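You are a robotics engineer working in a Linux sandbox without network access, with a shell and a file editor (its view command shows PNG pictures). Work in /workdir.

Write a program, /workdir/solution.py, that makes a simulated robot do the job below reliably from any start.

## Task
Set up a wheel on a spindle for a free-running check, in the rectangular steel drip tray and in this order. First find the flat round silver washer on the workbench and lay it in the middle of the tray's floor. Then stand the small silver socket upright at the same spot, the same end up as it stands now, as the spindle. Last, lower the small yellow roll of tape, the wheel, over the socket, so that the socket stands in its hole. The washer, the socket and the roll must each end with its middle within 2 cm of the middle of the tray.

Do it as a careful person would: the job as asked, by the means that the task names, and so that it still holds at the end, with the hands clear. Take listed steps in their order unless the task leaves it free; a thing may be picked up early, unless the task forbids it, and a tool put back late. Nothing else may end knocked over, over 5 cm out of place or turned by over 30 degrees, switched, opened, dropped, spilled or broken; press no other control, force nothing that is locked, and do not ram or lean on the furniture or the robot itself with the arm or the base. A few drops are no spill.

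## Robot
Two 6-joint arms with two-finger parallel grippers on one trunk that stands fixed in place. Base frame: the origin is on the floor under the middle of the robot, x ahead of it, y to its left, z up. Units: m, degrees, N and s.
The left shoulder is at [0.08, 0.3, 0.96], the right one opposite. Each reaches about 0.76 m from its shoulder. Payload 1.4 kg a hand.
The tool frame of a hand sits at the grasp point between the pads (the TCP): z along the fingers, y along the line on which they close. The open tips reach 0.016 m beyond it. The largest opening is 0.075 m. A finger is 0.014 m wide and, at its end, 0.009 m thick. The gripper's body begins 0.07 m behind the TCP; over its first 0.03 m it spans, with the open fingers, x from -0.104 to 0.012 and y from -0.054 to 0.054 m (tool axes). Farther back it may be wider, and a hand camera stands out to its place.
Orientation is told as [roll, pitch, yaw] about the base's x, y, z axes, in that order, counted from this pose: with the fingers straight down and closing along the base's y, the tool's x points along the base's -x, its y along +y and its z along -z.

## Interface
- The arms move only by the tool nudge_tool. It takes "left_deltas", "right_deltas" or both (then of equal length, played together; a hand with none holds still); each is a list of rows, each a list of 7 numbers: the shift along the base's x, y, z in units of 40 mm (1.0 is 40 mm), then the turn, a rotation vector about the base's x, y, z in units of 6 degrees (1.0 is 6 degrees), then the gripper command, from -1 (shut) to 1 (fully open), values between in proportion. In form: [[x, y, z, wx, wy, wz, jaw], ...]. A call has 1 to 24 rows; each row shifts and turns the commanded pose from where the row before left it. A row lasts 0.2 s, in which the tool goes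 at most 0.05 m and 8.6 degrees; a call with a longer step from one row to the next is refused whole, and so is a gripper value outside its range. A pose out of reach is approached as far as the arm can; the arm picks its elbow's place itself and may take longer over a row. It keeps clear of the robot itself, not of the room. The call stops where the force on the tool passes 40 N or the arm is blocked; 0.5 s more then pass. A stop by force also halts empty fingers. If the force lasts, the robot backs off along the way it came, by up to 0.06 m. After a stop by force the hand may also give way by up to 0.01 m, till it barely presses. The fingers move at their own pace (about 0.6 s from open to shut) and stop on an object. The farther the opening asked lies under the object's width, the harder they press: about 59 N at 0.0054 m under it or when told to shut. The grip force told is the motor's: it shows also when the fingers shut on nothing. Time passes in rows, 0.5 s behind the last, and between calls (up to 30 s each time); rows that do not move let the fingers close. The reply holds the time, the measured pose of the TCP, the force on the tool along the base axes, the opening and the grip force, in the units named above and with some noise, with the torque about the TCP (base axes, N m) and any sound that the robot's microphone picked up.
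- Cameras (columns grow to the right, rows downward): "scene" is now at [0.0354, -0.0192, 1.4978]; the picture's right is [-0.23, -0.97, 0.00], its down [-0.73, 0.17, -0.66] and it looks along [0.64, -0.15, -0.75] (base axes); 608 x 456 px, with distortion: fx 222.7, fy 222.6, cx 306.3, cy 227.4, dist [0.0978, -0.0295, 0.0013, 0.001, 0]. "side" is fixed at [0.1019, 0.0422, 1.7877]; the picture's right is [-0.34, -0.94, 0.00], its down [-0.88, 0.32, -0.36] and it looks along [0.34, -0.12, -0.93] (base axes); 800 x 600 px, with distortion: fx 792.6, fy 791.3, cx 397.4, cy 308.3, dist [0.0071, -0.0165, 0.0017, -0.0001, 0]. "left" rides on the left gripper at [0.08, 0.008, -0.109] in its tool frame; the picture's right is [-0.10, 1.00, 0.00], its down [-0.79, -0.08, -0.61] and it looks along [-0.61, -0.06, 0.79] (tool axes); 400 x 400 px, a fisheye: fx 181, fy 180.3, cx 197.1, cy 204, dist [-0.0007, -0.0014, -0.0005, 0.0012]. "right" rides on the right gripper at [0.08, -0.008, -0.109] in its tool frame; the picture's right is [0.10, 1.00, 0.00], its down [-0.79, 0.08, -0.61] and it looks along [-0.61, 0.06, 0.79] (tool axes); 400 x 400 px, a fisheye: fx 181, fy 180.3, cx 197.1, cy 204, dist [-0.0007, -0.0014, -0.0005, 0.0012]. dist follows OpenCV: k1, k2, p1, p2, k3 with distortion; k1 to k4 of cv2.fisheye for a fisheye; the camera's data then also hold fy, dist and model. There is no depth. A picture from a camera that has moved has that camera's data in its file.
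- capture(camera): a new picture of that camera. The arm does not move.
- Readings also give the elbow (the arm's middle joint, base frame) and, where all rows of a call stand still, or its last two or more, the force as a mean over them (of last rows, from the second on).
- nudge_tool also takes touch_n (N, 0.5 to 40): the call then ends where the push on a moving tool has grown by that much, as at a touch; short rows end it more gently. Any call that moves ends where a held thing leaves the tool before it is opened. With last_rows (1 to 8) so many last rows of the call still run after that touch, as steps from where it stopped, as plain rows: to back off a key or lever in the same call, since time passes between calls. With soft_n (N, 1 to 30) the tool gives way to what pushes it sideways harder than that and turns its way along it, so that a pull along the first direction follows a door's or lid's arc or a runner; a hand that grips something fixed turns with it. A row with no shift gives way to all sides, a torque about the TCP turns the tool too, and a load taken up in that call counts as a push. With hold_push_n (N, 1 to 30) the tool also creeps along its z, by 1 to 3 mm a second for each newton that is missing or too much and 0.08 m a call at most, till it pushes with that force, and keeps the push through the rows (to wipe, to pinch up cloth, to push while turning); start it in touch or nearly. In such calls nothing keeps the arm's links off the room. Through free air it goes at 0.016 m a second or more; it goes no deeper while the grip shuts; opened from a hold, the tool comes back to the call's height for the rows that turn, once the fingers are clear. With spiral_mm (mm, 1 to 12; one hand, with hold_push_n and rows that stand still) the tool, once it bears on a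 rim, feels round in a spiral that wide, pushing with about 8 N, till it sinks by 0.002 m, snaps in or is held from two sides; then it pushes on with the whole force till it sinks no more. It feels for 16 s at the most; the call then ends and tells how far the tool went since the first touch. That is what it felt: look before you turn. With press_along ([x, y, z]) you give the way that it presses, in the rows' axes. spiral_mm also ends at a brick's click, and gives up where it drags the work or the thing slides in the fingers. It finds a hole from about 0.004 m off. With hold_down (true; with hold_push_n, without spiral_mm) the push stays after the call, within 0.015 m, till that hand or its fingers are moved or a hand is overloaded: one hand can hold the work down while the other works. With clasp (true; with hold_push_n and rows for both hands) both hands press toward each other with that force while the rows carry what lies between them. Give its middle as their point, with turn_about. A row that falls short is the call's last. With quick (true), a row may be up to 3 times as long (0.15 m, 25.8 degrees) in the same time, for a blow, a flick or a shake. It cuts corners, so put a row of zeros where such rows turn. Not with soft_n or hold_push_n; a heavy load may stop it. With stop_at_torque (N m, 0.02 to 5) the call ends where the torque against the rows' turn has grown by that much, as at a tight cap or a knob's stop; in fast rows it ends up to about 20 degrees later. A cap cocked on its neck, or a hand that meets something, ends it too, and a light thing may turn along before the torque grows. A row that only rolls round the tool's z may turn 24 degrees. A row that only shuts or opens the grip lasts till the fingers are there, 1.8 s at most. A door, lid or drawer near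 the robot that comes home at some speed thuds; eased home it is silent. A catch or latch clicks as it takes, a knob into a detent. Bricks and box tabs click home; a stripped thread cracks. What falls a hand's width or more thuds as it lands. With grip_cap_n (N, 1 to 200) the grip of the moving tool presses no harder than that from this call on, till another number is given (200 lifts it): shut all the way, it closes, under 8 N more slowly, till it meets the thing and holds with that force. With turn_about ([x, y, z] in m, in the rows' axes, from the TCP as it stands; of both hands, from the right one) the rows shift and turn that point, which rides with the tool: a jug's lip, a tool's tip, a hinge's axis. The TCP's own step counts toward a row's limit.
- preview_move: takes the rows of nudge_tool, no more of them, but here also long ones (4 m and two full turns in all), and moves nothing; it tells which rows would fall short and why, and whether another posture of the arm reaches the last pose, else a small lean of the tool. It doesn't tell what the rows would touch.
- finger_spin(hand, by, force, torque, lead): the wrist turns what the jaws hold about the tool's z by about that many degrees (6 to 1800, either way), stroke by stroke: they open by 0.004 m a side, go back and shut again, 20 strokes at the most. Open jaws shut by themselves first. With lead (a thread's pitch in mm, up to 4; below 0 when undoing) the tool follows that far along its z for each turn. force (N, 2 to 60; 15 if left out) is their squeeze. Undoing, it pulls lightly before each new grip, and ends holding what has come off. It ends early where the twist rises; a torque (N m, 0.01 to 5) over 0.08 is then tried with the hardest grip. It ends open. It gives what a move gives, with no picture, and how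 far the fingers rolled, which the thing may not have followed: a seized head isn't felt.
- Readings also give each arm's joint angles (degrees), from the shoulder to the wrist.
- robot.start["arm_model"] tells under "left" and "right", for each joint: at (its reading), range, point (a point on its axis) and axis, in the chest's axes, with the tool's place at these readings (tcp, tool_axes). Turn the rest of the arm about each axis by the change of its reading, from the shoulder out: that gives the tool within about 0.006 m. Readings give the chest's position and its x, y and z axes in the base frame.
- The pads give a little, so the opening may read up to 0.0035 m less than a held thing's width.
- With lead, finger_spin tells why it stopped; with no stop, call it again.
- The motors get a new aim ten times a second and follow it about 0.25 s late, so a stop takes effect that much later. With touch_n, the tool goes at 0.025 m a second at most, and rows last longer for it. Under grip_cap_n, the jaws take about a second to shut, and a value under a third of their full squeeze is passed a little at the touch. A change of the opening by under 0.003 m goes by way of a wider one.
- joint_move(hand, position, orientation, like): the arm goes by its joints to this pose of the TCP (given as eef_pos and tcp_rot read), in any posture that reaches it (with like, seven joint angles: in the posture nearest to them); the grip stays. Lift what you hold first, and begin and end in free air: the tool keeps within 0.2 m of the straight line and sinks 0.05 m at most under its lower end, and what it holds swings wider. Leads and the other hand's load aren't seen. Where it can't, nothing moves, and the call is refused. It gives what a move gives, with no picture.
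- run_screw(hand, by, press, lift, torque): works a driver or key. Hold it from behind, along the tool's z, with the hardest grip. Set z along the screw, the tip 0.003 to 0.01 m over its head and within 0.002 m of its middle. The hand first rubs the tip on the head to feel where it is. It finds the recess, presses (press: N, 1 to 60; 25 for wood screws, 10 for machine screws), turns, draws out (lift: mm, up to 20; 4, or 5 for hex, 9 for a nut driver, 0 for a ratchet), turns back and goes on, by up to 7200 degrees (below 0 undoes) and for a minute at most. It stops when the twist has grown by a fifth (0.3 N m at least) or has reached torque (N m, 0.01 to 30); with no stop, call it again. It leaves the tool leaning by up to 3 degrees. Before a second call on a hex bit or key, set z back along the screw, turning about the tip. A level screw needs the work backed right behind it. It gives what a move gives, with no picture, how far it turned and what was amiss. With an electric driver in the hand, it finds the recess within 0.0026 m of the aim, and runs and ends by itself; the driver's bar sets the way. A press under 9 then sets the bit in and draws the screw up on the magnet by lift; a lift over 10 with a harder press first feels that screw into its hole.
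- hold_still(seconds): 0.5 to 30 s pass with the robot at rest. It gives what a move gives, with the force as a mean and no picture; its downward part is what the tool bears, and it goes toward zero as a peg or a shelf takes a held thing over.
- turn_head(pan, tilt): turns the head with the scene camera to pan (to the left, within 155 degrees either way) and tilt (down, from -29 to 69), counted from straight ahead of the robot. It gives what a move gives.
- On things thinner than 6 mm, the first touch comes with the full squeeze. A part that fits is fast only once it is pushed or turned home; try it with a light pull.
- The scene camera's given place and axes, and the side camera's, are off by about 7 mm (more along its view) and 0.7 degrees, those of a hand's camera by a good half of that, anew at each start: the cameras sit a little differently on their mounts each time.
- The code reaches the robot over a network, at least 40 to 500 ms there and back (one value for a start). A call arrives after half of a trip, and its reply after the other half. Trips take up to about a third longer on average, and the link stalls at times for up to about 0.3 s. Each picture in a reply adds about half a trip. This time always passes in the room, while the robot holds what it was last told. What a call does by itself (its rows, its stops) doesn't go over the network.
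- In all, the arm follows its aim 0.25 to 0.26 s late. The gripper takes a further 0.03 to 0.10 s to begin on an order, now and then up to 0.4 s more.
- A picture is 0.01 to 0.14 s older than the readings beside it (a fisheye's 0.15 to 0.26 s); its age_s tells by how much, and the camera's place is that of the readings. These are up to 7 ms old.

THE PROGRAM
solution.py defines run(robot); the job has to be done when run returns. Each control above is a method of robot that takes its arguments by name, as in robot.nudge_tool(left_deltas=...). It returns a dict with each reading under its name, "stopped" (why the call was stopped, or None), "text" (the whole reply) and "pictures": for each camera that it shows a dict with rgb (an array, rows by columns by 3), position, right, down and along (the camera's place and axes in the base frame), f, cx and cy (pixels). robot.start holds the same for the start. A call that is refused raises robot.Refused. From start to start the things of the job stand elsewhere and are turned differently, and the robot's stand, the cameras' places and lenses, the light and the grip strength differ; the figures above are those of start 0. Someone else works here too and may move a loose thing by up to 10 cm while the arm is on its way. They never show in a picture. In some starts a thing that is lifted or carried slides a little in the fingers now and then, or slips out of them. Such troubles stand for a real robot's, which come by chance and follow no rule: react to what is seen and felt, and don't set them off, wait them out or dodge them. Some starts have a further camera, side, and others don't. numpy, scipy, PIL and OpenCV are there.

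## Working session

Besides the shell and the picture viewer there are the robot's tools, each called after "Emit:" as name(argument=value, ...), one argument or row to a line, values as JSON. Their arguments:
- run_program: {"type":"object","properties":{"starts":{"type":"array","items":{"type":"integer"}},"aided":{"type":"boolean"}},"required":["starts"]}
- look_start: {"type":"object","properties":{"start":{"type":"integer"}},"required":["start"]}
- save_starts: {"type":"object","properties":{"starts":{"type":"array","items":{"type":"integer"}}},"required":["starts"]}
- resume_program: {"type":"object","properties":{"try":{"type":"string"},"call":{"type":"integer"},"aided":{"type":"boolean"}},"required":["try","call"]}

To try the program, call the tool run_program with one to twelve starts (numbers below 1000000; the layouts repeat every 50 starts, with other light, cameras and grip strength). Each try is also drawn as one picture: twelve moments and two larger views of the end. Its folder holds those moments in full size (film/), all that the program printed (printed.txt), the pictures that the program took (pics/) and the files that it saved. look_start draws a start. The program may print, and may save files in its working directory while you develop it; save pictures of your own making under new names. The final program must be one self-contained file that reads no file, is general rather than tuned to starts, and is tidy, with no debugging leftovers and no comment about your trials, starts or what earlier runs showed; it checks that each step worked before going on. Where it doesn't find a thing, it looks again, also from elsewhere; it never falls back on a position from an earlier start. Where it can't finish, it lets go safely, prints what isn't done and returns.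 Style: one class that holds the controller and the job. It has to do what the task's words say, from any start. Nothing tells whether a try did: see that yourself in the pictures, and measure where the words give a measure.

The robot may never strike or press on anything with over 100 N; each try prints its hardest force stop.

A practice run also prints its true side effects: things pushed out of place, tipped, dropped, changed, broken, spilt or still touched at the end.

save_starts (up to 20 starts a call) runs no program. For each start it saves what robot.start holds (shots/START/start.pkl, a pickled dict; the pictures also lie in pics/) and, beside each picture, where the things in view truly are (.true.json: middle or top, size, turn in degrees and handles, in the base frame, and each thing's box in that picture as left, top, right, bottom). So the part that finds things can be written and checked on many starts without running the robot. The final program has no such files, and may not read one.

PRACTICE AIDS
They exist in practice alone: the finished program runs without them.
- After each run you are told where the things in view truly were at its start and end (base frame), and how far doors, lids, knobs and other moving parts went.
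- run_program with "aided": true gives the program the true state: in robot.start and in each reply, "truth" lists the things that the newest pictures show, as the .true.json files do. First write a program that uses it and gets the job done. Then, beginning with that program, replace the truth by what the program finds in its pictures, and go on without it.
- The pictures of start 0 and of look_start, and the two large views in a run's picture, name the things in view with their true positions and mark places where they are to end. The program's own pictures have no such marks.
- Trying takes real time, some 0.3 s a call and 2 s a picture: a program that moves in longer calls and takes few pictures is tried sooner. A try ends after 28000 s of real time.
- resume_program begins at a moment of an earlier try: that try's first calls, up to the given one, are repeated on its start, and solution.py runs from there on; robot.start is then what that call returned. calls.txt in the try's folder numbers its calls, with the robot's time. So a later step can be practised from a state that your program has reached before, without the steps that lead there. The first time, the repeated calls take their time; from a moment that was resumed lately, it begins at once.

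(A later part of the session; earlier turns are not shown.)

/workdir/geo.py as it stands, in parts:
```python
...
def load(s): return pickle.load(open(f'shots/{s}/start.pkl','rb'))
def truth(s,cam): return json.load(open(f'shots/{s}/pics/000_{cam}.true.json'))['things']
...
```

```bash
cd /workdir; cat > t4.py <<'E'
from geo import *
def need(p,side,z,L=0.505):
    d=np.hypot(p[0]-0.06,p[1]-0.3*side)
    for th in range(0,80):
        t=np.radians(th); r=d-0.02+0.044*np.cos(t)-0.2403*np.sin(t); h=z-0.96+0.044*np.sin(t)+0.2403*np.cos(t)
        if np.hypot(r,h)<L: return th
    return 99
for s in range(40):
    T={}
    for cam in ['scene','side','left','right']:
        for t in truth(s,cam):
            T.setdefault(t['name'],t.get('centre',t.get('top')))
    o=f'{s:2d}'
    for n in ['washer','drip tray','socket','insulating tape']:
        o+=f"  {n[:6]} L{need(T[n],1,0.87):2d}/{need(T[n],1,0.95):2d} R{need(T[n],-1,0.87):2d}/{need(T[n],-1,0.95):2d}"
    print(o)
E
python3 t4.py
```

```text
 0  washer L99/99 R 0/ 4  drip t L28/35 R 0/ 8  socket L18/25 R56/61  insula L 0/ 0 R39/45
 1  washer L99/99 R 0/ 0  drip t L39/45 R 0/ 8  socket L 0/ 4 R43/49  insula L18/25 R41/47
 2  washer L99/99 R20/27  drip t L28/35 R10/17  socket L15/22 R78/99  insula L 0/ 0 R54/59
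 3  washer L99/99 R15/22  drip t L29/36 R17/24  socket L 1/ 9 R44/50  insula L 0/ 0 R50/56
 4  washer L99/99 R 0/ 7  drip t L36/42 R 6/14  socket L20/27 R99/99  insula L 0/ 0 R53/59
 5  washer L99/99 R 0/ 0  drip t L44/49 R 0/ 0  socket L11/18 R39/45  insula L 0/ 0 R37/44
 6  washer L99/99 R16/23  drip t L41/47 R11/18  socket L25/31 R99/99  insula L 0/ 4 R44/50
 7  washer L34/40 R 0/ 0  drip t L18/25 R25/32  socket L22/29 R99/99  insula L 0/ 5 R58/63
 8  washer L63/68 R14/21  drip t L32/38 R41/47  socket L55/60 R99/99  insula L 9/17 R99/99
 9  washer L70/74 R 0/ 6  drip t L23/30 R10/18  socket L 8/16 R43/49  insula L 0/ 0 R28/34
10  washer L99/99 R 4/12  drip t L15/22 R11/19  socket L 0/ 0 R55/61  insula L 3/12 R64/69
11  washer L53/58 R 0/ 0  drip t L24/31 R 6/14  socket L16/24 R70/74  insula L 0/ 0 R56/61
12  washer L57/62 R 0/ 6  drip t L24/31 R 8/16  socket L22/29 R75/79  insula L 4/12 R50/55
13  washer L68/72 R 0/ 7  drip t L22/29 R 3/11  socket L11/18 R99/99  insula L 0/ 2 R69/74
14  washer L99/99 R 0/ 4  drip t L21/28 R 0/ 0  socket L 9/16 R64/69  insula L 0/ 0 R42/48
15  washer L99/99 R 0/ 0  drip t L19/27 R 0/ 0  socket L 0/ 3 R67/71  insula L 5/13 R36/42
16  washer L53/59 R 0/ 0  drip t L17/24 R12/20  socket L 4/12 R99/99  insula L 0/ 0 R46/52
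17  washer L68/73 R 0/ 0  drip t L28/35 R17/24  socket L29/35 R99/99  insula L14/22 R99/99
18  washer L99/99 R 6/14  drip t L25/32 R30/36  socket L28/35 R99/99  insula L 0/ 9 R64/68
19  washer L66/71 R 0/ 0  drip t L12/20 R 1/ 9  socket L 3/12 R60/65  insula L 0/ 0 R36/43
20  washer L99/99 R 0/ 0  drip t L35/41 R 2/10  socket L 1/ 9 R46/52  insula L 0/ 0 R49/54
21  washer L71/75 R 0/ 0  drip t L33/39 R 0/ 5  socket L23/30 R99/99  insula L 3/11 R35/41
22  washer L54/60 R 0/ 0  drip t L18/26 R 5/13  socket L 4/12 R42/48  insula L19/26 R55/60
23  washer L99/99 R30/37  drip t L50/55 R 0/ 6  socket L26/33 R30/37  insula L 0/ 0 R60/65
24  washer L99/99 R25/31  drip t L41/47 R13/20  socket L46/52 R99/99  insula L 0/ 4 R72/76
25  washer L48/54 R 0/ 0  drip t L12/19 R 8/16  socket L 0/ 8 R70/74  insula L 0/ 0 R48/54
26  washer L99/99 R33/39  drip t L34/40 R10/18  socket L15/22 R71/75  insula L 7/14 R36/42
27  washer L72/76 R 0/ 0  drip t L20/27 R16/23  socket L 6/14 R52/58  insula L 7/15 R99/99
28  washer L99/99 R19/26  drip t L13/21 R13/21  socket L 7/15 R99/99  insula L 0/ 0 R49/55
29  washer L99/99 R31/37  drip t L31/38 R14/22  socket L15/23 R99/99  insula L 0/ 0 R66/71
30  washer L99/99 R35/41  drip t L39/45 R15/23  socket L40/46 R56/61  insula L17/24 R99/99
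31  washer L74/78 R 0/ 0  drip t L44/50 R 7/15  socket L33/39 R62/66  insula L12/19 R36/42
32  washer L99/99 R21/28  drip t L21/28 R 5/13  socket L22/29 R71/75  insula L 0/ 0 R34/41
33  washer L47/52 R 0/ 0  drip t L26/33 R24/31  socket L25/31 R99/99  insula L 9/16 R70/74
34  washer L99/99 R 4/12  drip t L24/31 R 0/ 5  socket L22/29 R76/99  insula L 0/ 0 R43/49
35  washer L99/99 R 0/ 8  drip t L21/28 R 6/14  socket L10/18 R52/57  insula L 0/ 0 R49/55
36  washer L51/57 R 0/ 0  drip t L28/34 R18/25  socket L 5/13 R99/99  insula L 0/ 0 R38/44
37  washer L99/99 R 0/ 0  drip t L35/41 R 0/ 5  socket L 4/12 R42/48  insula L21/28 R47/52
38  washer L99/99 R20/27  drip t L33/39 R 0/ 6  socket L 0/ 0 R28/35  insula L 0/ 0 R49/55
39  washer L61/66 R 0/ 0  drip t L28/35 R23/30  socket L33/39 R99/99  insula L 0/ 6 R58/63
```

```bash
cd /workdir; cat > solution.py <<'E'
import numpy as np, pickle, time
from scipy.spatial.transform import Rotation as Rot
LOG=[]
def run(robot):
    print([m for m in dir(robot) if not m.startswith('_')])
    def call(name,**k):
        t=time.time()
        r=getattr(robot,name)(**k); LOG.append((name,k,r))
        print(name,{a:(b if 'deltas' not in a else len(b)) for a,b in k.items()},'real',round(time.time()-t,1),'t',r.get('time'),list(r.get('pictures',{})),r.get('stopped'))
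        print('   ',r.get('right_eef_pos'),r.get('right_tcp_rot'),r.get('right_contact_force'),r.get('right_grip_width'),'|',r.get('left_eef_pos'),r.get('left_tcp_rot'))
        return r
    r=call('nudge_tool',right_deltas=[[0,0,1,0,0,0,1]]*3,left_deltas=[[0,0,1,0,0,0,1]]*3)
    print(r['text']); print(r.keys())
    for i in range(3): r=call('nudge_tool',right_deltas=[[0,0,0,0,0,0,1]])
    r=call('hold_still',seconds=1)
    for i in range(4): r=call('nudge_tool',right_deltas=[[0.025,0,0,0,0,0,1]])
    for i in range(4): r=call('nudge_tool',right_deltas=[[-0.025,0,0,0,0,0,1]])
    for i in range(4): r=call('nudge_tool',right_deltas=[[0,0.05,0,0,0,0,1]])
    for i in range(4): r=call('nudge_tool',right_deltas=[[0,0,-0.05,0,0,0,1]])
    r=call('capture',camera='right'); print(r['text']); print(r.keys())
    r=call('preview_move',right_deltas=[[10,0,0,0,0,0,1]]); print(r)
    r=call('turn_head',pan=0,tilt=52); print(r['text'])
    r=call('capture',camera='scene')
    pickle.dump(LOG,open('log.pkl','wb'))
E
```

```text
(no output)
```

Emit:
run_program(
  starts=[0],
  aided=true,
)

```text
start 0: the program ran to its end; ended at 19 s after 25 calls; force stops 0; side effects: none; picture: runs/003_start0/film.png
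truly, at the start (base frame, m): washer middle [0.5, -0.319, 0.851], turned 8.0 degrees; drip tray top [0.472, -0.105, 0.854], turned 83.0 degrees; socket middle [0.573, 0.161, 0.864], turned 10.0 degrees; insulating tape middle [0.457, 0.182, 0.859], turned -55.0 degrees; drip tray middle [0.472, -0.105, 0.875], turned 83.0 degrees; sponge middle [0.69, 0.37, 0.866]; filter bowl middle [0.69, 0.225, 0.91], turned -90.0 degrees; metal sleeve middle [0.69, -0.185, 0.905], turned -78.0 degrees; scouring pad middle [0.695, -0.405, 0.855]; filter bowl middle [0.8, 0.24, 0.91], turned -90.0 degrees; steel parts dish middle [0.75, 0.51, 0.871], turned -90.0 degrees; metal sleeve middle [0.75, -0.275, 0.905], turned -88.0 degrees
truly, at the end (base frame, m): washer middle [0.5, -0.319, 0.851], turned 8.0 degrees; drip tray top [0.472, -0.105, 0.854], turned 83.0 degrees; socket middle [0.573, 0.161, 0.864], turned 10.0 degrees; insulating tape middle [0.457, 0.182, 0.859], turned -55.0 degrees; drip tray middle [0.472, -0.105, 0.875], turned 83.0 degrees; filter bowl middle [0.69, 0.225, 0.91], turned -90.0 degrees; sponge middle [0.69, 0.37, 0.866]; metal sleeve middle [0.69, -0.185, 0.905], turned -78.0 degrees; filter bowl middle [0.8, 0.24, 0.91], turned -90.0 degrees; scouring pad middle [0.695, -0.405, 0.855]; steel parts dish middle [0.75, 0.51, 0.871], turned -90.0 degrees
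0.024, 0.024, 0.003], 'yaw': 8.0, 'tilt': 0, 'foot_top_z': [0.85, 0.853]}, {'name': 'drip tray', 'top': [0.472, -0.105, 0.854], 'size': [0.274, 0.194], 'yaw': 83.0}, {'name': 'socket', 'centre': [0.573, 0.161, 0.864], 'size': [0.019, 0.018, 0.028], 'yaw': 10.0, 'tilt': 0, 'foot_top_z': [0.85, 0.878]}, {'name': 'insulating tape', 'centre': [0.457, 0.182, 0.859], 'size': [0.062, 0.062, 0.019], 'yaw': -55.0, 'tilt': 0, 'foot_top_z': [0.85, 0.869]}, {'name': 'drip tray', 'centre': [0.472, -0.105, 0.875], 'size': [0.28, 0.2, 0.05], 'yaw': 83.0, 'tilt': 0, 'foot_top_z': [0.85, 0.9]}, {'name': 'filter bowl', 'centre': [0.69, 0.225, 0.91], 'size': [0.074, 0.072, 0.12], 'yaw': -90.0, 'tilt': 0, 'foot_top_z': [0.85, 0.97]}, {'name': 'sponge', 'centre': [0.69, 0.37, 0.866], 'corners': [[0.726, 0.33, 0.853], [0.713, 0.419, 0.853], [0.654, 0.41, 0.867], [0.667, 0.321, 0.879]], 'top_z': 0.882}, {'name': 'metal sleeve', 'centre': [0.69, -0.185, 0.905], 'size': [0.06, 0.058, 0.11], 'yaw': -78.0, 'tilt': 0, 'foot_top_z': [0.85, 0.96]}, {'name': 'filter bowl', 'centre': [0.8, 0.24, 0.91], 'size': [0.074, 0.072, 0.12], 'yaw': -90.0, 'tilt': 0, 'foot_top_z': [0.85, 0.97]}, {'name': 'scouring pad', 'centre': [0.695, -0.405, 0.855], 'corners': [[0.748, -0.475, 0.856], [0.738, -0.329, 0.856], [0.642, -0.335, 0.854], [0.652, -0.481, 0.855]], 'top_z': 0.859}, {'name': 'steel parts dish', 'centre': [0.75, 0.51, 0.871], 'size': [0.15, 0.146, 0.042], 'yaw': -90.0, 'tilt': 0, 'foot_top_z': [0.85, 0.892]}], 'pictures': {}}
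turn_head {'pan': 0, 'tilt': 52} real 0.9 t 18.8 [] None
    [0.3067, -0.2929, 0.9958] [-0.2, 0.3, 0.6] [2.1, -0.1, 1.4] 0.0749 | [0.3963, 0.3011, 1.003] [-0.4, 0.1, 0.0]
time: 18.8
left_eef_pos: [0.3963, 0.3011, 1.003]
left_tcp_rot: [-0.4, 0.1, 0.0]
left_contact_force: [-0.4, 0.2, -0.7]
left_torque: [-0.01, -0.03, 0.04]
left_grip_width: 0.0748
left_gripper_force: 0.1
left_joint angles: [-0.3, 25.2, 0.0, 68.4, 86.5, 89.6, -0.3]
left_elbow: [0.194, 0.3028, 1.199]
right_eef_pos: [0.3067, -0.2929, 0.9958]
right_tcp_rot: [-0.2, 0.3, 0.6]
right_contact_force: [2.1, -0.1, 1.4]
right_torque: [0.0, 0.07, 0.04]
right_grip_width: 0.0749
right_gripper_force: 0.0
right_joint angles: [1.6, 4.4, 0.0, 96.4, 79.5, 90.2, 1.0]
right_elbow: [0.0988, -0.3002, 1.224]
chest position: [0.0001, 0.0, 0.96]
chest axes: [[1.0, 0.0, 0.0], [0.0, 1.0, 0.0], [0.0, 0.0, 1.0]]
head pan, tilt: [-0.1, 52.0]
capture {'camera': 'scene'} real 1.6 t None ['scene'] None
    None None None None | None None
```

```bash
cd /workdir; ls runs/003_start0 runs/003_start0/*/ | head -50; cut -c1-330 runs/003_start0/printed.txt | head -95; head -5 runs/003_start0/calls.txt
```

```text
runs/003_start0:
calls.txt
film
film.png
log.pkl
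pics
printed.txt
solution.py

runs/003_start0/film/:
00_0s.png
01_0s.png
02_5s.png
03_5s.png
04_11s.png
05_11s.png
06_16s.png
07_16s.png
08_19s.png
09_19s.png
10_19s.png
11_19s.png

runs/003_start0/pics/:
000_left.json
000_left.png
000_right.json
000_right.png
000_scene.json
000_scene.png
000_side.json
000_side.png
025_right.json
025_right.png
028_scene.json
028_scene.png
['Refused', 'start']
nudge_tool {'right_deltas': 3, 'left_deltas': 3} real 1.3 t 1.2 [] None
    [0.3045, -0.2998, 0.9994] [-0.2, 0.8, 0.6] [-0.8, 0.8, -2.7] 0.0749 | [0.3961, 0.3006, 1.0023] [-0.4, 0.3, 0.0]
time: 1.2
left_eef_pos: [0.3961, 0.3006, 1.0023]
left_tcp_rot: [-0.4, 0.3, 0.0]
left_contact_force: [-5.6, 0.5, -4.3]
left_torque: [-0.02, -0.04, 0.02]
left_grip_width: 0.0748
left_gripper_force: 0.0
left_joint angles: [-0.3, 25.3, 0.0, 68.5, 86.5, 89.6, -0.3]
left_elbow: [0.194, 0.3028, 1.199]
right_eef_pos: [0.3045, -0.2998, 0.9994]
right_tcp_rot: [-0.2, 0.8, 0.6]
right_contact_force: [-0.8, 0.8, -2.7]
right_torque: [-0.01, -0.08, 0.0]
right_grip_width: 0.0749
right_gripper_force: 0.1
right_joint angles: [0.3, 4.4, 0.0, 95.7, 80.6, 90.2, -0.3]
right_elbow: [0.0988, -0.299, 1.2232]
left joints allow a turn about the tool's z of: [120.0, -120.0]
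right joints allow a turn about the tool's z of: [120.0, -120.0]
chest position: [0.0001, 0.0, 0.96]
chest axes: [[1.0, 0.0, 0.0], [0.0, 1.0, 0.0], [0.0, 0.0, 1.0]]
head pan, tilt: [-13.3, 48.7]
dict_keys(['stopped', 'text', 'time', 'left_eef_pos', 'left_tcp_rot', 'left_contact_force', 'left_torque', 'left_grip_width', 'left_gripper_force', 'left_joint angles', 'left_elbow', 'right_eef_pos', 'right_tcp_rot', 'right_contact_force', 'right_torque', 'right_grip_width', 'right_gripper_force', 'right_joint angles', 'right_el
nudge_tool {'right_deltas': 1} real 0.8 t 2.0 [] None
    [0.3046, -0.3, 0.9994] [-0.2, 0.7, 0.5] [-0.1, -0.1, -2.1] 0.0749 | [0.3962, 0.3009, 1.0025] [-0.4, 0.2, 0.0]
nudge_tool {'right_deltas': 1} real 0.8 t 2.8 [] None
    [0.3046, -0.3, 0.9995] [-0.2, 0.7, 0.5] [0.3, 0.7, -2.0] 0.0749 | [0.3962, 0.3009, 1.0025] [-0.4, 0.2, 0.0]
nudge_tool {'right_deltas': 1} real 0.7 t 3.5 [] None
    [0.3047, -0.3, 0.9995] [-0.2, 0.7, 0.5] [-0.1, 0.1, -1.4] 0.0749 | [0.3962, 0.3009, 1.0025] [-0.4, 0.2, 0.0]
hold_still {'seconds': 1} real 1.0 t 5.1 [] None
    [0.3047, -0.3, 0.9996] [-0.2, 0.7, 0.5] [-0.4, 0.1, -2.3] 0.0749 | [0.3962, 0.3009, 1.0026] [-0.4, 0.2, 0.0]
nudge_tool {'right_deltas': 1} real 1.3 t 5.8 [] None
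    [0.3064, -0.2998, 1.001] [-0.2, 0.3, 0.6] [-1.3, -0.2, -2.6] 0.0749 | [0.3962, 0.3009, 1.0026] [-0.4, 0.2, 0.0]
nudge_tool {'right_deltas': 1} real 0.6 t 6.6 [] None
    [0.3068, -0.3002, 1.0018] [-0.2, 0.3, 0.5] [-2.1, -0.1, -2.0] 0.0749 | [0.3962, 0.3009, 1.0026] [-0.4, 0.2, 0.0]
nudge_tool {'right_deltas': 1} real 0.6 t 7.3 [] None
    [0.308, -0.2999, 1.0027] [-0.2, 0.0, 0.5] [-2.0, 0.3, -1.7] 0.0749 | [0.3963, 0.3009, 1.0026] [-0.4, 0.2, 0.0]
nudge_tool {'right_deltas': 1} real 0.8 t 8.1 [] None
    [0.3092, -0.2999, 1.0033] [-0.2, -0.2, 0.6] [-3.0, -0.4, -2.5] 0.0749 | [0.3963, 0.3009, 1.0026] [-0.4, 0.2, 0.0]
nudge_tool {'right_deltas': 1} real 0.7 t 9.0 [] None
    [0.3088, -0.3004, 1.0034] [-0.2, -0.1, 0.5] [1.2, -0.2, 0.3] 0.0749 | [0.3963, 0.3009, 1.0027] [-0.4, 0.2, 0.0]
nudge_tool {'right_deltas': 1} real 0.6 t 9.7 [] None
    [0.3087, -0.3001, 1.0034] [-0.2, -0.1, 0.5] [-0.1, -0.2, 0.4] 0.0749 | [0.3963, 0.3009, 1.0027] [-0.4, 0.1, 0.0]
nudge_tool {'right_deltas': 1} real 0.6 t 10.5 [] None
    [0.3087, -0.3, 1.0034] [-0.2, -0.1, 0.5] [0.5, -0.8, 0.7] 0.0749 | [0.3963, 0.3009, 1.0027] [-0.4, 0.1, 0.0]
nudge_tool {'right_deltas': 1} real 1.3 t 11.3 [] None
    [0.3087, -0.3002, 1.0035] [-0.2, -0.1, 0.5] [2.3, 0.4, 2.0] 0.0749 | [0.3963, 0.3009, 1.0027] [-0.4, 0.1, 0.0]
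nudge_tool {'right_deltas': 1} real 0.6 t 12.0 [] None
    [0.3077, -0.299, 1.0027] [-0.2, 0.1, 0.5] [4.4, -1.9, 1.4] 0.0749 | [0.3963, 0.301, 1.0027] [-0.4, 0.1, 0.0]
nudge_tool {'right_deltas': 1} real 0.7 t 12.8 [] None
    [0.3077, -0.297, 1.003] [-0.2, 0.1, 0.6] [5.1, -1.2, 1.8] 0.0749 | [0.3963, 0.3009, 1.0028] [-0.4, 0.1, 0.0]
nudge_tool {'right_deltas': 1} real 0.6 t 13.6 [] None
    [0.3077, -0.2953, 1.0027] [-0.2, 0.1, 0.6] [2.0, -1.2, 0.4] 0.0749 | [0.3963, 0.3009, 1.0028] [-0.4, 0.1, 0.0]
nudge_tool {'right_deltas': 1} real 0.6 t 14.4 [] None
    [0.3076, -0.2932, 1.0026] [-0.2, 0.1, 0.5] [4.2, -1.1, 1.8] 0.0749 | [0.3964, 0.3009, 1.0028] [-0.4, 0.1, 0.0]
nudge_tool {'right_deltas': 1} real 0.6 t 15.1 [] None
    [0.3068, -0.2932, 1.0014] [-0.2, 0.3, 0.5] [3.7, -2.0, 1.8] 0.0749 | [0.3964, 0.3009, 1.0028] [-0.4, 0.1, 0.0]
nudge_tool {'right_deltas': 1} real 0.9 t 15.9 [] None
    [0.3064, -0.2929, 1.0] [-0.2, 0.4, 0.6] [3.0, -0.4, 0.9] 0.0749 | [0.3964, 0.3009, 1.0028] [-0.4, 0.1, 0.0]
nudge_tool {'right_deltas': 1} real 1.2 t 16.6 [] None
    [0.3064, -0.2929, 0.9969] [-0.2, 0.5, 0.6] [2.9, -1.1, 1.4] 0.0749 | [0.3964, 0.3009, 1.0028] [-0.4, 0.1, 0.0]
nudge_tool {'right_deltas': 1} real 0.7 t 17.4 [] None
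    [0.3068, -0.2929, 0.9958] [-0.2, 0.3, 0.6] [3.1, -0.5, 1.6] 0.0749 | [0.3963, 0.3011, 1.003] [-0.4, 0.1, 0.0]
capture {'camera': 'right'} real 1.4 t None ['right'] None
    None None None None | None None
taken
dict_keys(['stopped', 'text', 'taken', 'truth', 'pictures'])
preview_move {'right_deltas': 1} real 0.3 t None [] None
    None None None None | None None
{'stopped': None, 'text': 'right hand would fall short: row 1 (row 1: joint 4 at its end (1 is at the shoulder); short by 0.284 m and 0.0 degrees; no clear posture reaches the last pose from here)', 'right hand would fall short': 'row 1 (row 1: joint 4 at its end (1 is at the shoulder); short by 0.284 m and 0.0 degrees; no clear
turn_head {'pan': 0, 'tilt': 52} real 0.9 t 18.8 [] None
    [0.3067, -0.2929, 0.9958] [-0.2, 0.3, 0.6] [2.1, -0.1, 1.4] 0.0749 | [0.3963, 0.3011, 1.003] [-0.4, 0.1, 0.0]
time: 18.8
left_eef_pos: [0.3963, 0.3011, 1.003]
left_tcp_rot: [-0.4, 0.1, 0.0]
left_contact_force: [-0.4, 0.2, -0.7]
left_torque: [-0.01, -0.03, 0.04]
left_grip_width: 0.0748
left_gripper_force: 0.1
left_joint angles: [-0.3, 25.2, 0.0, 68.4, 86.5, 89.6, -0.3]
left_elbow: [0.194, 0.3028, 1.199]
right_eef_pos: [0.3067, -0.2929, 0.9958]
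right_tcp_rot: [-0.2, 0.3, 0.6]
right_contact_force: [2.1, -0.1, 1.4]
right_torque: [0.0, 0.07, 0.04]
right_grip_width: 0.0749
right_gripper_force: 0.0
right_joint angles: [1.6, 4.4, 0.0, 96.4, 79.5, 90.2, 1.0]
right_elbow: [0.0988, -0.3002, 1.224]
chest position: [0.0001, 0.0, 0.96]
chest axes: [[1.0, 0.0, 0.0], [0.0, 1.0, 0.0], [0.0, 0.0, 1.0]]
head pan, tilt: [-0.1, 52.0]
1 1.2 s nudge_tool
2 2.0 s nudge_tool
3 2.8 s nudge_tool
4 3.5 s nudge_tool
5 5.1 s hold_still
```

```bash
cd /workdir; cat > expbase.py <<'E'
import numpy as np, pickle, time
from scipy.spatial.transform import Rotation as Rot
np.set_printoptions(precision=4,suppress=True,linewidth=200)
R0=np.diag([-1.,1,-1])
def orient(head,lean,roll=0): return Rot.from_euler('xyz',[roll,-lean,head],degrees=True).as_matrix()@R0
class X:
    def __init__(s,robot):
        s.r=robot; s.st=robot.start; s.log=[]; s.jaw={'left':1,'right':1}; s.shots=[]
        s.truth=robot.start.get('truth')
    def call(s,name,**k):
        r=getattr(s.r,name)(**k)
        if 'time' in r: s.st=r
        if r.get('truth'): s.truth=r['truth']
        if r.get('stopped'): print('  STOP',r['stopped'])
        return r
    def T(s,n):
        for t in s.truth:
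            if t['name']==n: return np.array(t.get('centre',t.get('top')))
    def pose(s,h): return np.array(s.st[h+'_eef_pos']),Rot.from_euler('xyz',s.st[h+'_tcp_rot'],degrees=True).as_matrix()@R0
    def shift(s,h,d,w=(0,0,0),step=0.03,still=0,**k):
        d=np.array(d,float); w=np.array(w,float)
        n=int(max(1,np.ceil(np.linalg.norm(d)/step),np.ceil(np.linalg.norm(w)/6)))
        rows=[[*map(float,d/n/0.04),*map(float,w/n/6),s.jaw[h]]]*n+[[0,0,0,0,0,0,s.jaw[h]]]*still
        for i in range(0,len(rows),24):
            r=s.call('nudge_tool',**{h+'_deltas':rows[i:i+24]},**k)
            if r['stopped']: break
        return r
    def goto(s,h,p,R=None,it=2,**k):
        for i in range(it):
            q,Q=s.pose(h)
            w=np.zeros(3) if R is None else Rot.from_matrix(R@Q.T).as_rotvec(degrees=True)
            r=s.shift(h,np.array(p)-q,w,**k)
            if r['stopped']: break
        return r
    def grip(s,h,width,**k):
        s.jaw[h]=float(np.clip(width/0.075*2-1,-1,1)); return s.shift(h,[0,0,0],**k)
    def say(s,h,tag=''):
        t=s.st; print(tag,'t',t['time'],t[h+'_eef_pos'],t[h+'_tcp_rot'],'F',t[h+'_contact_force'],'w',t[h+'_grip_width'],t[h+'_gripper_force'])
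    def shot(s,cam,tag):
        r=s.call('capture',camera=cam)
        s.shots.append(dict(tag=tag,cam=cam,pic=r['pictures'][cam],st={k:v for k,v in s.st.items() if k not in('pictures','truth')},truth=r.get('truth')))
        if cam in s.jaw: s.say(cam,f'shot{len(s.shots)-1} '+tag)
    def save(s): pickle.dump(s.shots,open('shots.pkl','wb'))
def head(h,p): return np.degrees(np.arctan2(p[1]-(0.3 if h=='left' else -0.3),p[0]-0.06))
def need(h,p,z,L=0.5):
    d=np.hypot(p[0]-0.06,p[1]-(0.3 if h=='left' else -0.3))
    for th in range(0,80):
        t=np.radians(th); r=d-0.02+0.044*np.cos(t)-0.2403*np.sin(t); hh=z-0.96+0.044*np.sin(t)+0.2403*np.cos(t)
        if np.hypot(r,hh)<L: return th
    return 99
E
cat > e2.py <<'E'
def run(robot):
    x=X(robot)
    try: go(x)
    finally: x.save()
def go(x):
    W,S,P,C=x.T('washer'),x.T('socket'),x.T('insulating tape'),x.T('drip tray')
    x.call('nudge_tool',right_deltas=[[0,0,1,0,0,0,1]]*3,left_deltas=[[0,0,1,0,0,0,1]]*3)
    for h,name,O,op,zt in [('right','washer',W,0.045,0.84),('left','socket',S,0.05,0.872),('left','tape',P,0.075,0.868)]:
        lean=max(need(h,O,0.95),need(h,C,0.93),10); lean=min(lean,35)
        R=orient(head(h,O),lean)
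        print(name,'lean',lean)
        x.goto(h,[*O[:2],0.97],R); x.shot(h,name+' hi')
        x.grip(h,op)
        x.goto(h,[*O[:2],0.92],R); x.shot(h,name+' mid')
        x.goto(h,[*O[:2],0.89],R); x.shot(h,name+' low')
        if name=='washer':
            r=x.shift(h,[0,0,-0.05],step=0.004,touch_n=6); print(r['text'][:0],r['stopped'])
        else: x.goto(h,[*O[:2],zt],R,step=0.01)
        x.shot(h,name+' down'); zg=x.pose(h)[0][2]
        x.grip(h,0); x.shot(h,name+' shut')
        x.goto(h,[*O[:2],0.96],R,it=1); x.shot(h,name+' lifted')
        R=orient(head(h,C),lean)
        x.goto(h,[*C[:2],0.96],R); x.shot(h,name+' tray hi')
        x.goto(h,[*C[:2],0.925],R); x.shot(h,name+' tray mid')
        if name!='tape': x.goto(h,[*C[:2],zg+0.018],R); x.shot(h,name+' tray low')
        r=x.shift(h,[0,0,-0.07],step=0.004,touch_n=6); x.shot(h,name+' tray down')
        x.grip(h,op); x.shot(h,name+' open')
        x.goto(h,[*C[:2],0.96],R,it=1); x.shot(h,name+' after')
        x.goto(h,[0.36,0.36 if h=='left' else -0.36,1.0],orient(0,10),it=1)
        x.shot('scene',name+' after'); x.shot('side',name+' after')
E
cat expbase.py e2.py > solution.py
```

```text
(no output)
```

Emit:
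run_program(
  starts=[0,19],
  aided=true,
)

```text
start 0: the program ran to its end; ended at 78 s after 102 calls; force stops 0; side effects: none; picture: runs/004_start0/film.png
truly, at the start (base frame, m): washer middle [0.5, -0.319, 0.851], turned 8.0 degrees; drip tray top [0.472, -0.105, 0.854], turned 83.0 degrees; socket middle [0.573, 0.161, 0.864], turned 10.0 degrees; insulating tape middle [0.457, 0.182, 0.859], turned -55.0 degrees; drip tray middle [0.472, -0.105, 0.875], turned 83.0 degrees; sponge middle [0.69, 0.37, 0.866]; filter bowl middle [0.69, 0.225, 0.91], turned -90.0 degrees; metal sleeve middle [0.69, -0.185, 0.905], turned -78.0 degrees; scouring pad middle [0.695, -0.405, 0.855]; filter bowl middle [0.8, 0.24, 0.91], turned -90.0 degrees; steel parts dish middle [0.75, 0.51, 0.871], turned -90.0 degrees; metal sleeve middle [0.75, -0.275, 0.905], turned -88.0 degrees
truly, at the end (base frame, m): washer middle [0.502, -0.311, 0.851], turned 11.0 degrees; drip tray top [0.472, -0.105, 0.854], turned 83.0 degrees; socket middle [0.472, -0.109, 0.868], turned -25.0 degrees; insulating tape middle [0.469, -0.106, 0.863], turned -87.0 degrees; drip tray middle [0.472, -0.105, 0.875], turned 83.0 degrees; sponge middle [0.69, 0.37, 0.866]; scouring pad middle [0.695, -0.405, 0.855]; filter bowl middle [0.69, 0.225, 0.91], turned -90.0 degrees; metal sleeve middle [0.69, -0.185, 0.905], turned -78.0 degrees; metal sleeve middle [0.75, -0.275, 0.905], turned -88.0 degrees; nut middle [0.742, 0.49, 0.868], turned -50.0 degrees; nut middle [0.742, 0.528, 0.868], turned -90.0 degrees; steel parts dish middle [0.75, 0.51, 0.871], turned -90.0 degrees; nut middle [0.762, 0.509, 0.868], turned -70.0 degrees
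truly, parts that move: sander trigger turns from 0 (shut) to 6 (open) degrees: -0 at the start, -0 to -0 on the way, -0 at the end
851] [-0.1, -33.8, -15.2] F [-4.0, 1.7, 0.4] w 0.05 0.0
shot17 socket down t 36.2 [0.5725, 0.1615, 0.8716] [-0.1, -34.1, -15.0] F [0.1, -0.1, 2.0] w 0.05 0.1
shot18 socket shut t 37.2 [0.572, 0.1612, 0.8682] [-0.2, -33.8, -14.9] F [-2.2, -0.3, 1.3] w 0.0179 59.0
shot19 socket lifted t 38.7 [0.5712, 0.1629, 0.9428] [-0.1, -32.1, -14.8] F [5.9, -1.6, -0.8] w 0.0179 59.3
shot20 socket tray hi t 42.1 [0.4718, -0.1049, 0.9613] [0.1, -33.9, -44.6] F [-5.4, 5.2, -2.2] w 0.0176 59.1
shot21 socket tray mid t 43.9 [0.473, -0.1048, 0.9304] [-0.1, -34.9, -44.6] F [-1.1, 0.8, -0.2] w 0.0176 58.7
shot22 socket tray low t 45.7 [0.4723, -0.1049, 0.8945] [0.1, -34.6, -44.6] F [-3.0, 2.5, 0.8] w 0.0176 58.9
  STOP stopped in row 3 (left hand): the force on the tool changed by as much as was asked; the commanded pose now lies on the row's line, as far along as the tool got
shot23 socket tray down t 47.0 [0.4727, -0.1059, 0.8951] [0.1, -34.8, -44.6] F [-3.6, 3.1, -1.1] w 0.0176 59.4
shot24 socket open t 48.1 [0.4739, -0.1061, 0.8975] [0.1, -35.0, -44.6] F [-1.9, 3.0, -0.3] w 0.0506 0.0
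shot25 socket after t 49.3 [0.4745, -0.1056, 0.9621] [0.1, -34.6, -44.5] F [4.7, -4.8, 2.5] w 0.0506 0.1
tape lean 34
shot28 tape hi t 56.3 [0.4576, 0.1822, 0.9711] [0.3, -34.1, -16.9] F [1.2, 0.6, 2.6] w 0.0506 0.1
shot29 tape mid t 59.0 [0.4581, 0.1814, 0.9195] [0.1, -34.0, -16.6] F [1.4, 0.0, 0.5] w 0.0744 0.0
shot30 tape low t 60.6 [0.4562, 0.1822, 0.8879] [-0.3, -33.7, -16.4] F [3.7, -1.0, 1.9] w 0.0744 0.0
shot31 tape down t 62.5 [0.4575, 0.1819, 0.8678] [0.1, -34.3, -16.6] F [0.3, -0.2, 1.7] w 0.0744 0.0
shot32 tape shut t 64.0 [0.4574, 0.1819, 0.8677] [0.1, -34.3, -16.6] F [0.8, 0.4, 3.4] w 0.0593 58.9
shot33 tape lifted t 65.5 [0.452, 0.1832, 0.9479] [-0.1, -32.5, -16.5] F [0.0, 0.5, -3.4] w 0.0593 58.7
shot34 tape tray hi t 69.1 [0.4723, -0.1049, 0.9539] [0.0, -33.1, -44.6] F [6.2, -6.5, 1.9] w 0.0588 55.1
shot35 tape tray mid t 70.7 [0.4717, -0.105, 0.9263] [0.0, -34.3, -44.7] F [-2.2, 2.3, -3.3] w 0.0588 54.8
  STOP stopped in row 2 (left hand): the force on the tool changed by as much as was asked; the commanded pose now lies on the row's line, as far along as the tool got
shot36 tape tray down t 71.7 [0.4723, -0.1059, 0.9245] [0.1, -34.7, -44.7] F [4.0, -3.5, 0.8] w 0.0588 54.7
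shot37 tape open t 72.5 [0.4719, -0.1059, 0.9178] [0.1, -34.6, -44.9] F [5.4, -5.1, 0.4] w 0.0745 0.1
shot38 tape after t 73.6 [0.4727, -0.1066, 0.9808] [0.1, -36.7, -44.9] F [-2.8, 3.0, -1.1] w 0.0745 0.0

start 19: the program ran to its end; ended at 85 s after 102 calls; force stops 0; side effects: none; picture: runs/004_start19/film.png
truly, at the start (base frame, m): washer middle [0.454, -0.307, 0.851], turned -64.0 degrees; drip tray top [0.436, -0.038, 0.854], turned -97.0 degrees; socket middle [0.525, 0.231, 0.864], turned 67.0 degrees; insulating tape middle [0.363, 0.233, 0.859], turned -174.0 degrees; filter bowl middle [0.64, 0.325, 0.91], turned -90.0 degrees; scouring pad middle [0.645, -0.305, 0.855]; drip tray middle [0.436, -0.038, 0.875], turned -97.0 degrees; sponge middle [0.64, 0.47, 0.866]; metal sleeve middle [0.64, -0.085, 0.905], turned -78.0 degrees; metal sleeve middle [0.7, -0.175, 0.905], turned -88.0 degrees; filter bowl middle [0.75, 0.34, 0.91], turned -90.0 degrees; filter housing middle [0.705, 0.115, 0.995], turned -86.0 degrees; dust cap middle [0.67, -0.58, 0.858], turned -90.0 degrees; metal sleeve middle [0.755, -0.09, 0.905], turned -98.0 degrees; steel parts dish middle [0.7, 0.61, 0.871], turned -90.0 degrees; belt sander middle [0.769, -0.382, 0.868], turned -90.0 degrees
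truly, at the end (base frame, m): washer middle [0.491, -0.259, 0.851], turned -63.0 degrees; drip tray top [0.436, -0.038, 0.854], turned -97.0 degrees; socket middle [0.442, -0.031, 0.868], turned 32.0 degrees; insulating tape middle [0.441, -0.029, 0.863], turned 153.0 degrees; filter bowl middle [0.64, 0.325, 0.91], turned -90.0 degrees; scouring pad middle [0.645, -0.305, 0.855]; sponge middle [0.64, 0.47, 0.866]; drip tray middle [0.436, -0.038, 0.875], turned -97.0 degrees; metal sleeve middle [0.7, -0.175, 0.905], turned -88.0 degrees; dust cap middle [0.67, -0.58, 0.858], turned -90.0 degrees; metal sleeve middle [0.64, -0.085, 0.905], turned -78.0 degrees; filter bowl middle [0.75, 0.34, 0.91], turned -90.0 degrees; filter housing middle [0.705, 0.115, 0.995], turned -86.0 degrees; steel parts dish middle [0.7, 0.61, 0.871], turned -90.0 degrees
truly, parts that move: sander trigger turns from 0 (shut) to 6 (open) degrees: -0 at the start, -0 to -0 on the way, -0 at the end
, 0.8934] [0.1, -19.5, -8.7] F [0.2, 0.0, 0.3] w 0.0501 0.1
shot17 socket down t 39.3 [0.5238, 0.2317, 0.8707] [-0.1, -18.8, -8.2] F [0.0, 0.5, 1.4] w 0.0501 0.0
shot18 socket shut t 40.5 [0.5236, 0.2302, 0.8707] [-0.2, -18.8, -8.3] F [-6.1, 0.8, -0.3] w 0.0179 50.4
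shot19 socket lifted t 41.9 [0.5265, 0.2313, 0.9623] [-0.2, -18.9, -8.2] F [-2.3, -0.2, -1.5] w 0.0179 49.8
shot20 socket tray hi t 45.5 [0.4358, -0.0385, 0.962] [0.1, -19.4, -42.0] F [-9.2, 8.5, -4.1] w 0.0179 50.2
shot21 socket tray mid t 47.6 [0.4363, -0.0374, 0.919] [0.2, -18.1, -42.2] F [7.6, -6.9, 1.0] w 0.0179 50.2
shot22 socket tray low t 49.7 [0.4355, -0.0378, 0.8892] [0.1, -19.1, -42.2] F [5.6, -6.4, 0.7] w 0.0179 49.9
  STOP stopped in row 3 (left hand): the force on the tool changed by as much as was asked; the commanded pose now lies on the row's line, as far along as the tool got
shot23 socket tray down t 51.1 [0.4361, -0.0395, 0.883] [0.1, -19.5, -42.2] F [3.7, -4.1, 0.3] w 0.0179 50.4
shot24 socket open t 52.7 [0.4355, -0.0382, 0.8795] [0.1, -19.3, -42.1] F [4.2, -4.2, 0.4] w 0.0503 0.1
shot25 socket after t 54.2 [0.437, -0.039, 0.9706] [0.1, -20.8, -42.1] F [-9.6, 9.2, -4.7] w 0.0503 0.0
tape lean 19
shot28 tape hi t 60.6 [0.3625, 0.2337, 0.9705] [0.0, -19.2, -12.6] F [2.6, 0.2, 1.6] w 0.0503 0.1
shot29 tape mid t 63.7 [0.3619, 0.2338, 0.9181] [0.1, -18.9, -12.3] F [1.9, 0.4, 2.8] w 0.0748 0.0
shot30 tape low t 65.5 [0.3621, 0.2326, 0.8883] [-0.3, -18.7, -12.5] F [2.3, -0.7, 1.3] w 0.0748 0.0
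shot31 tape down t 67.8 [0.3625, 0.2322, 0.8706] [-0.2, -19.2, -12.6] F [1.9, -0.3, 6.5] w 0.0748 0.0
shot32 tape shut t 69.5 [0.3623, 0.2294, 0.8705] [-0.9, -19.3, -12.5] F [0.4, -1.1, 4.9] w 0.06 49.8
shot33 tape lifted t 70.9 [0.3605, 0.2359, 0.9468] [0.7, -17.6, -12.5] F [-0.3, 0.0, -2.5] w 0.0604 49.8
shot34 tape tray hi t 74.5 [0.4347, -0.0368, 0.9584] [-0.2, -18.5, -42.0] F [-9.6, 9.3, -4.4] w 0.0596 47.6
shot35 tape tray mid t 76.5 [0.4349, -0.0381, 0.9283] [0.0, -19.3, -42.1] F [7.0, -5.7, 1.5] w 0.0596 47.3
  STOP stopped in row 2 (left hand): the force on the tool changed by as much as was asked; the commanded pose now lies on the row's line, as far along as the tool got
shot36 tape tray down t 77.8 [0.4351, -0.0376, 0.9238] [0.0, -19.2, -42.1] F [3.2, -3.3, 0.4] w 0.0596 47.6
shot37 tape open t 79.0 [0.4351, -0.0379, 0.9233] [0.0, -19.3, -42.1] F [5.0, -4.4, 1.1] w 0.075 0.0
shot38 tape after t 80.2 [0.4365, -0.0374, 0.9632] [0.0, -20.0, -42.0] F [-10.5, 9.1, -5.2] w 0.075 0.0
```

```bash
cd /workdir; head -22 runs/004_start0/printed.txt | cut -c1-200; head -12 runs/004_start19/printed.txt | cut -c1-200; cat > sm.py <<'E'
import pickle,sys,cv2,numpy as np
sh=pickle.load(open(sys.argv[1]+'/shots.pkl','rb')); mode=sys.argv[2]; ids=[int(a) for a in sys.argv[3:]]
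ims=[]
for i in ids:
    im=sh[i]['pic']['rgb']
    if mode=='z': im=cv2.resize(im[120:280,120:280],(400,400),interpolation=cv2.INTER_CUBIC)
    else: im=im.copy()
    cv2.putText(im,f"{i} {sh[i]['tag']}",(3,14),0,0.5,(255,0,0),1); ims.append(im)
n=4
while len(ims)%n: ims.append(ims[0]*0)
cv2.imwrite('v/a.png',np.vstack([np.hstack(ims[i:i+n]) for i in range(0,len(ims),n)])[...,::-1])
E
python3 sm.py runs/004_start0 f 0 2 3 4 6 8 14 17 20 22 29 35
```

```text
washer lean 10
shot0 washer hi t 3.9 [0.5012, -0.319, 0.9708] [-0.1, -10.1, -2.4] F [-8.8, 0.4, -3.9] w 0.0749 0.1
shot1 washer mid t 6.7 [0.5001, -0.3194, 0.9199] [0.1, -10.1, -2.7] F [7.8, 0.4, 1.8] w 0.0448 0.1
shot2 washer low t 8.5 [0.4997, -0.3186, 0.8918] [0.1, -10.4, -2.4] F [4.0, 0.5, 1.8] w 0.0448 0.0
  STOP stopped in row 10 (right hand): the force on the tool changed by as much as was asked; the commanded pose now lies on the row's line, as far along as the tool got
 stopped in row 10 (right hand): the force on the tool changed by as much as was asked; the commanded pose now lies on the row's line, as far along as the tool got
shot3 washer down t 11.1 [0.4989, -0.3188, 0.868] [0.1, -10.4, -2.4] F [-2.5, 0.8, -1.0] w 0.0448 0.1
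shot4 washer shut t 12.3 [0.5002, -0.3188, 0.8707] [0.1, -10.7, -2.4] F [1.9, -0.9, 0.7] w 0.0001 39.9
shot5 washer lifted t 13.7 [0.498, -0.3188, 0.9566] [0.1, -9.6, -2.4] F [-10.2, 0.8, -3.6] w 0.0001 39.9
shot6 washer tray hi t 16.9 [0.4726, -0.1064, 0.9596] [0.0, -10.0, 25.1] F [4.9, 3.2, 2.0] w 0.0001 39.2
shot7 washer tray mid t 18.7 [0.4712, -0.1044, 0.9238] [0.0, -10.0, 25.3] F [5.3, 1.7, 0.2] w 0.0001 39.5
shot8 washer tray low t 20.6 [0.4719, -0.1052, 0.8883] [0.0, -10.2, 25.5] F [-3.3, -0.9, -0.7] w 0.0001 39.8
  STOP stopped in row 3 (right hand): the force on the tool changed by as much as was asked; the commanded pose now lies on the row's line, as far along as the tool got
shot9 washer tray down t 21.8 [0.4723, -0.1047, 0.8883] [-0.1, -10.3, 25.6] F [-3.6, -1.7, -0.6] w 0.0001 39.6
shot10 washer open t 22.9 [0.4724, -0.1049, 0.8883] [-0.1, -10.3, 25.7] F [-2.0, -1.6, -0.4] w 0.0443 0.0
shot11 washer after t 24.1 [0.473, -0.105, 0.9638] [-0.1, -10.7, 25.7] F [-7.1, -3.8, -2.1] w 0.0443 0.1
socket lean 34
shot14 socket hi t 30.0 [0.5752, 0.1607, 0.9733] [-0.3, -34.9, -15.0] F [3.9, -0.9, 2.3] w 0.0748 0.1
shot15 socket mid t 32.8 [0.5725, 0.1608, 0.9184] [0.2, -33.7, -15.4] F [0.0, -0.3, 2.1] w 0.05 0.0
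shot16 socket low t 34.4 [0.5724, 0.1612, 0.8851] [-0.1, -33.8, -15.2] F [-4.0, 1.7, 0.4] w 0.05 0.0
shot17 socket down t 36.2 [0.5725, 0.1615, 0.8716] [-0.1, -34.1, -15.0] F [0.1, -0.1, 2.0] w 0.05 0.1
shot18 socket shut t 37.2 [0.572, 0.1612, 0.8682] [-0.2, -33.8, -14.9] F [-2.2, -0.3, 1.3] w 0.0179 59.0
washer lean 10
shot0 washer hi t 3.3 [0.455, -0.3067, 0.9728] [-0.2, -10.6, -1.0] F [-0.3, 0.5, 0.9] w 0.0752 0.1
shot1 washer mid t 6.4 [0.4525, -0.3064, 0.9123] [0.1, -8.9, -1.2] F [7.2, -0.6, 1.1] w 0.0452 0.3
shot2 washer low t 8.3 [0.454, -0.3078, 0.8919] [0.0, -10.3, -0.9] F [1.1, 0.7, 1.2] w 0.0452 0.0
  STOP stopped in row 11 (right hand): the force on the tool changed by as much as was asked; the commanded pose now lies on the row's line, as far along as the tool got
 stopped in row 11 (right hand): the force on the tool changed by as much as was asked; the commanded pose now lies on the row's line, as far along as the tool got
shot3 washer down t 11.3 [0.4506, -0.3081, 0.8666] [0.0, -10.1, -0.9] F [-1.4, 0.7, 1.2] w 0.0452 0.1
shot4 washer shut t 12.5 [0.4516, -0.3078, 0.8664] [-0.1, -10.3, -0.9] F [0.1, 0.1, 0.8] w 0.0 34.3
shot5 washer lifted t 14.1 [0.4533, -0.307, 0.9501] [0.0, -9.1, -0.8] F [-0.2, -0.4, -2.9] w 0.0 35.3
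shot6 washer tray hi t 17.5 [0.4358, -0.0383, 0.9602] [0.3, -10.2, 34.9] F [5.1, 2.8, 2.9] w 0.0 34.7
shot7 washer tray mid t 19.5 [0.4369, -0.038, 0.9188] [-0.1, -9.3, 34.9] F [3.2, 2.4, -0.4] w 0.0 34.6
shot8 washer tray low t 21.6 [0.4353, -0.0381, 0.8845] [-0.2, -9.9, 35.0] F [4.5, 3.5, 1.0] w 0.0 34.9
```

View /workdir/v/a.png

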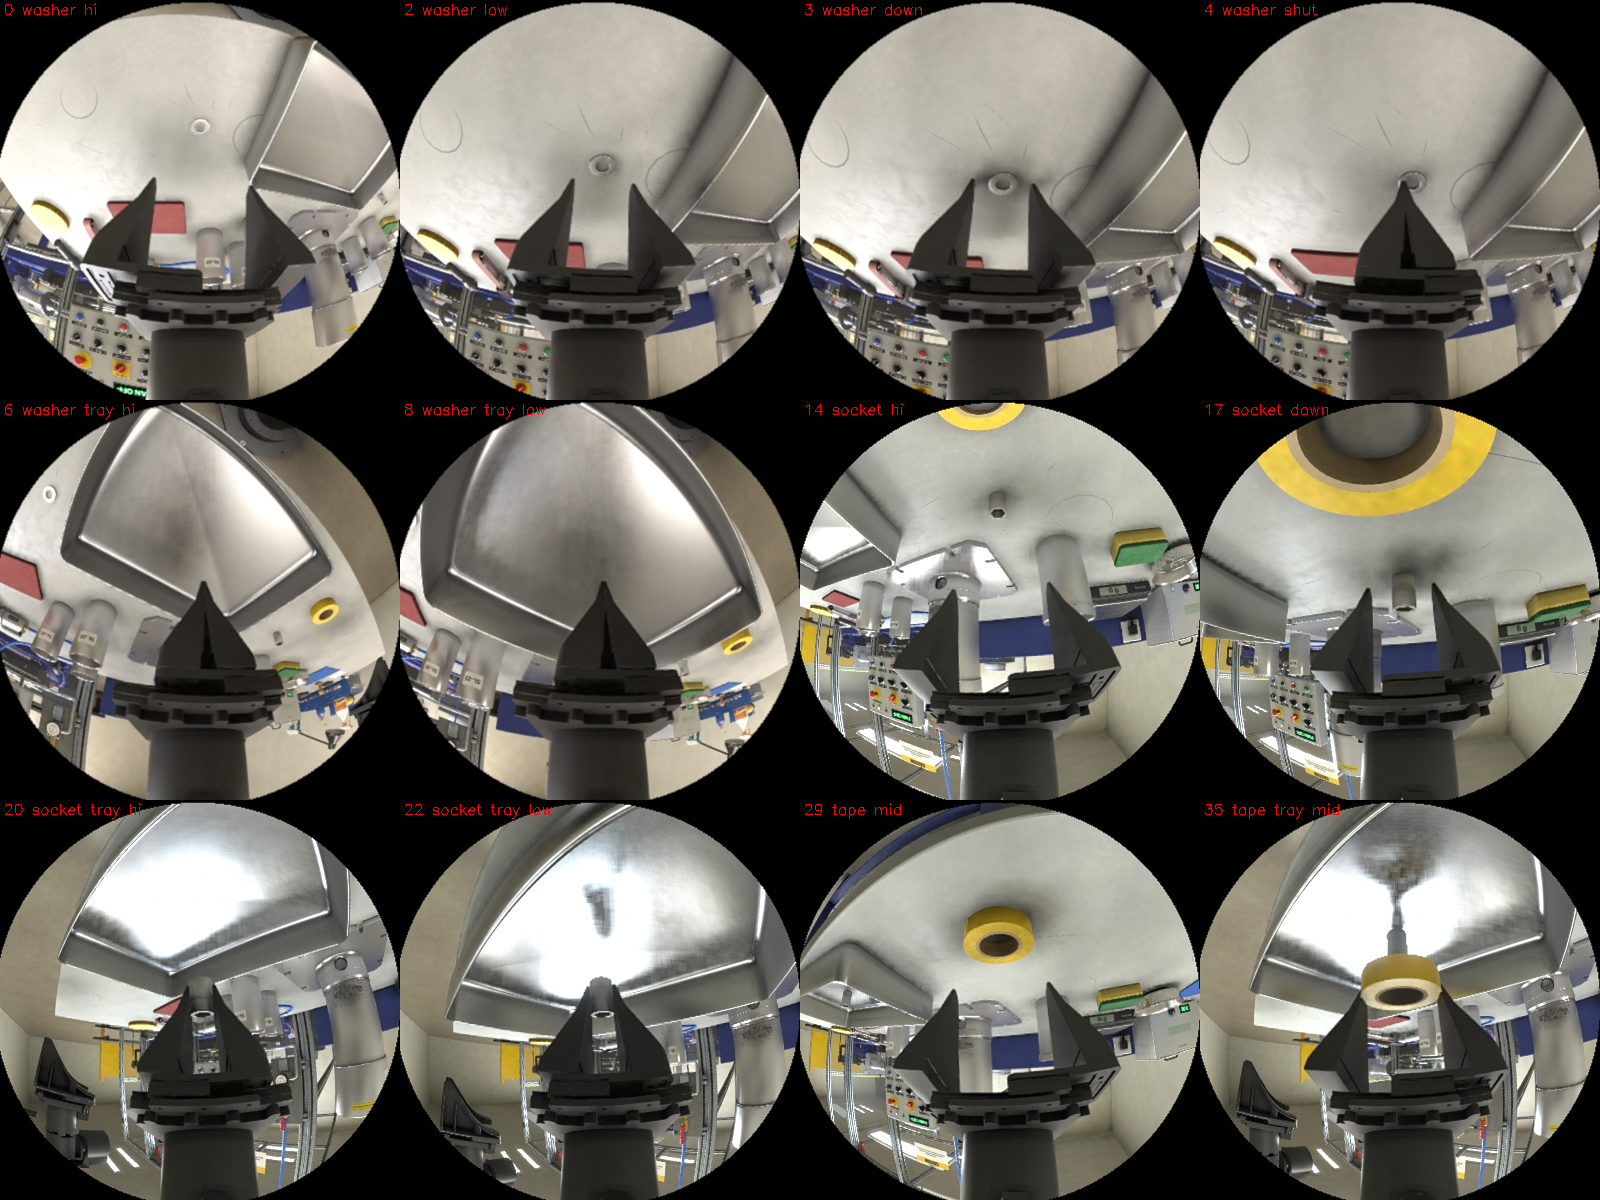

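```bash
cd /workdir; cat > zz.py <<'E'
import pickle,sys,cv2,numpy as np
# args: run:idx:cx:cy:half ...
ims=[];cache={}
for a in sys.argv[1:]:
    r,i,cx,cy,h=a.split(':'); i,cx,cy,h=int(i),int(cx),int(cy),int(h)
    if r not in cache: cache[r]=pickle.load(open(f'runs/{r}/shots.pkl','rb'))
    s=cache[r][i]; im=cv2.getRectSubPix(s['pic']['rgb'],(2*h,2*h),(cx-.5,cy-.5))
    im=cv2.resize(im,(400,400),interpolation=cv2.INTER_CUBIC)
    cv2.putText(im,f"{i} {s['tag']}",(3,14),0,0.5,(255,0,0),1); ims.append(im)
n=4
while len(ims)%n: ims.append(ims[0]*0)
cv2.imwrite('v/a.png',np.vstack([np.hstack(ims[i:i+n]) for i in range(0,len(ims),n)])[...,::-1])
E
A=004_start0; B=004_start19; python3 zz.py $A:0:200:127:30 $A:3:202:185:40 $B:3:202:185:40 $B:1:202:150:40 $A:15:200:150:40 $A:17:205:195:40 $A:22:200:195:40 $B:22:200:195:40 $B:25:200:120:40 $A:29:200:135:50 $B:32:200:190:70 $B:35:200:170:70
```

```text
(no output)
```

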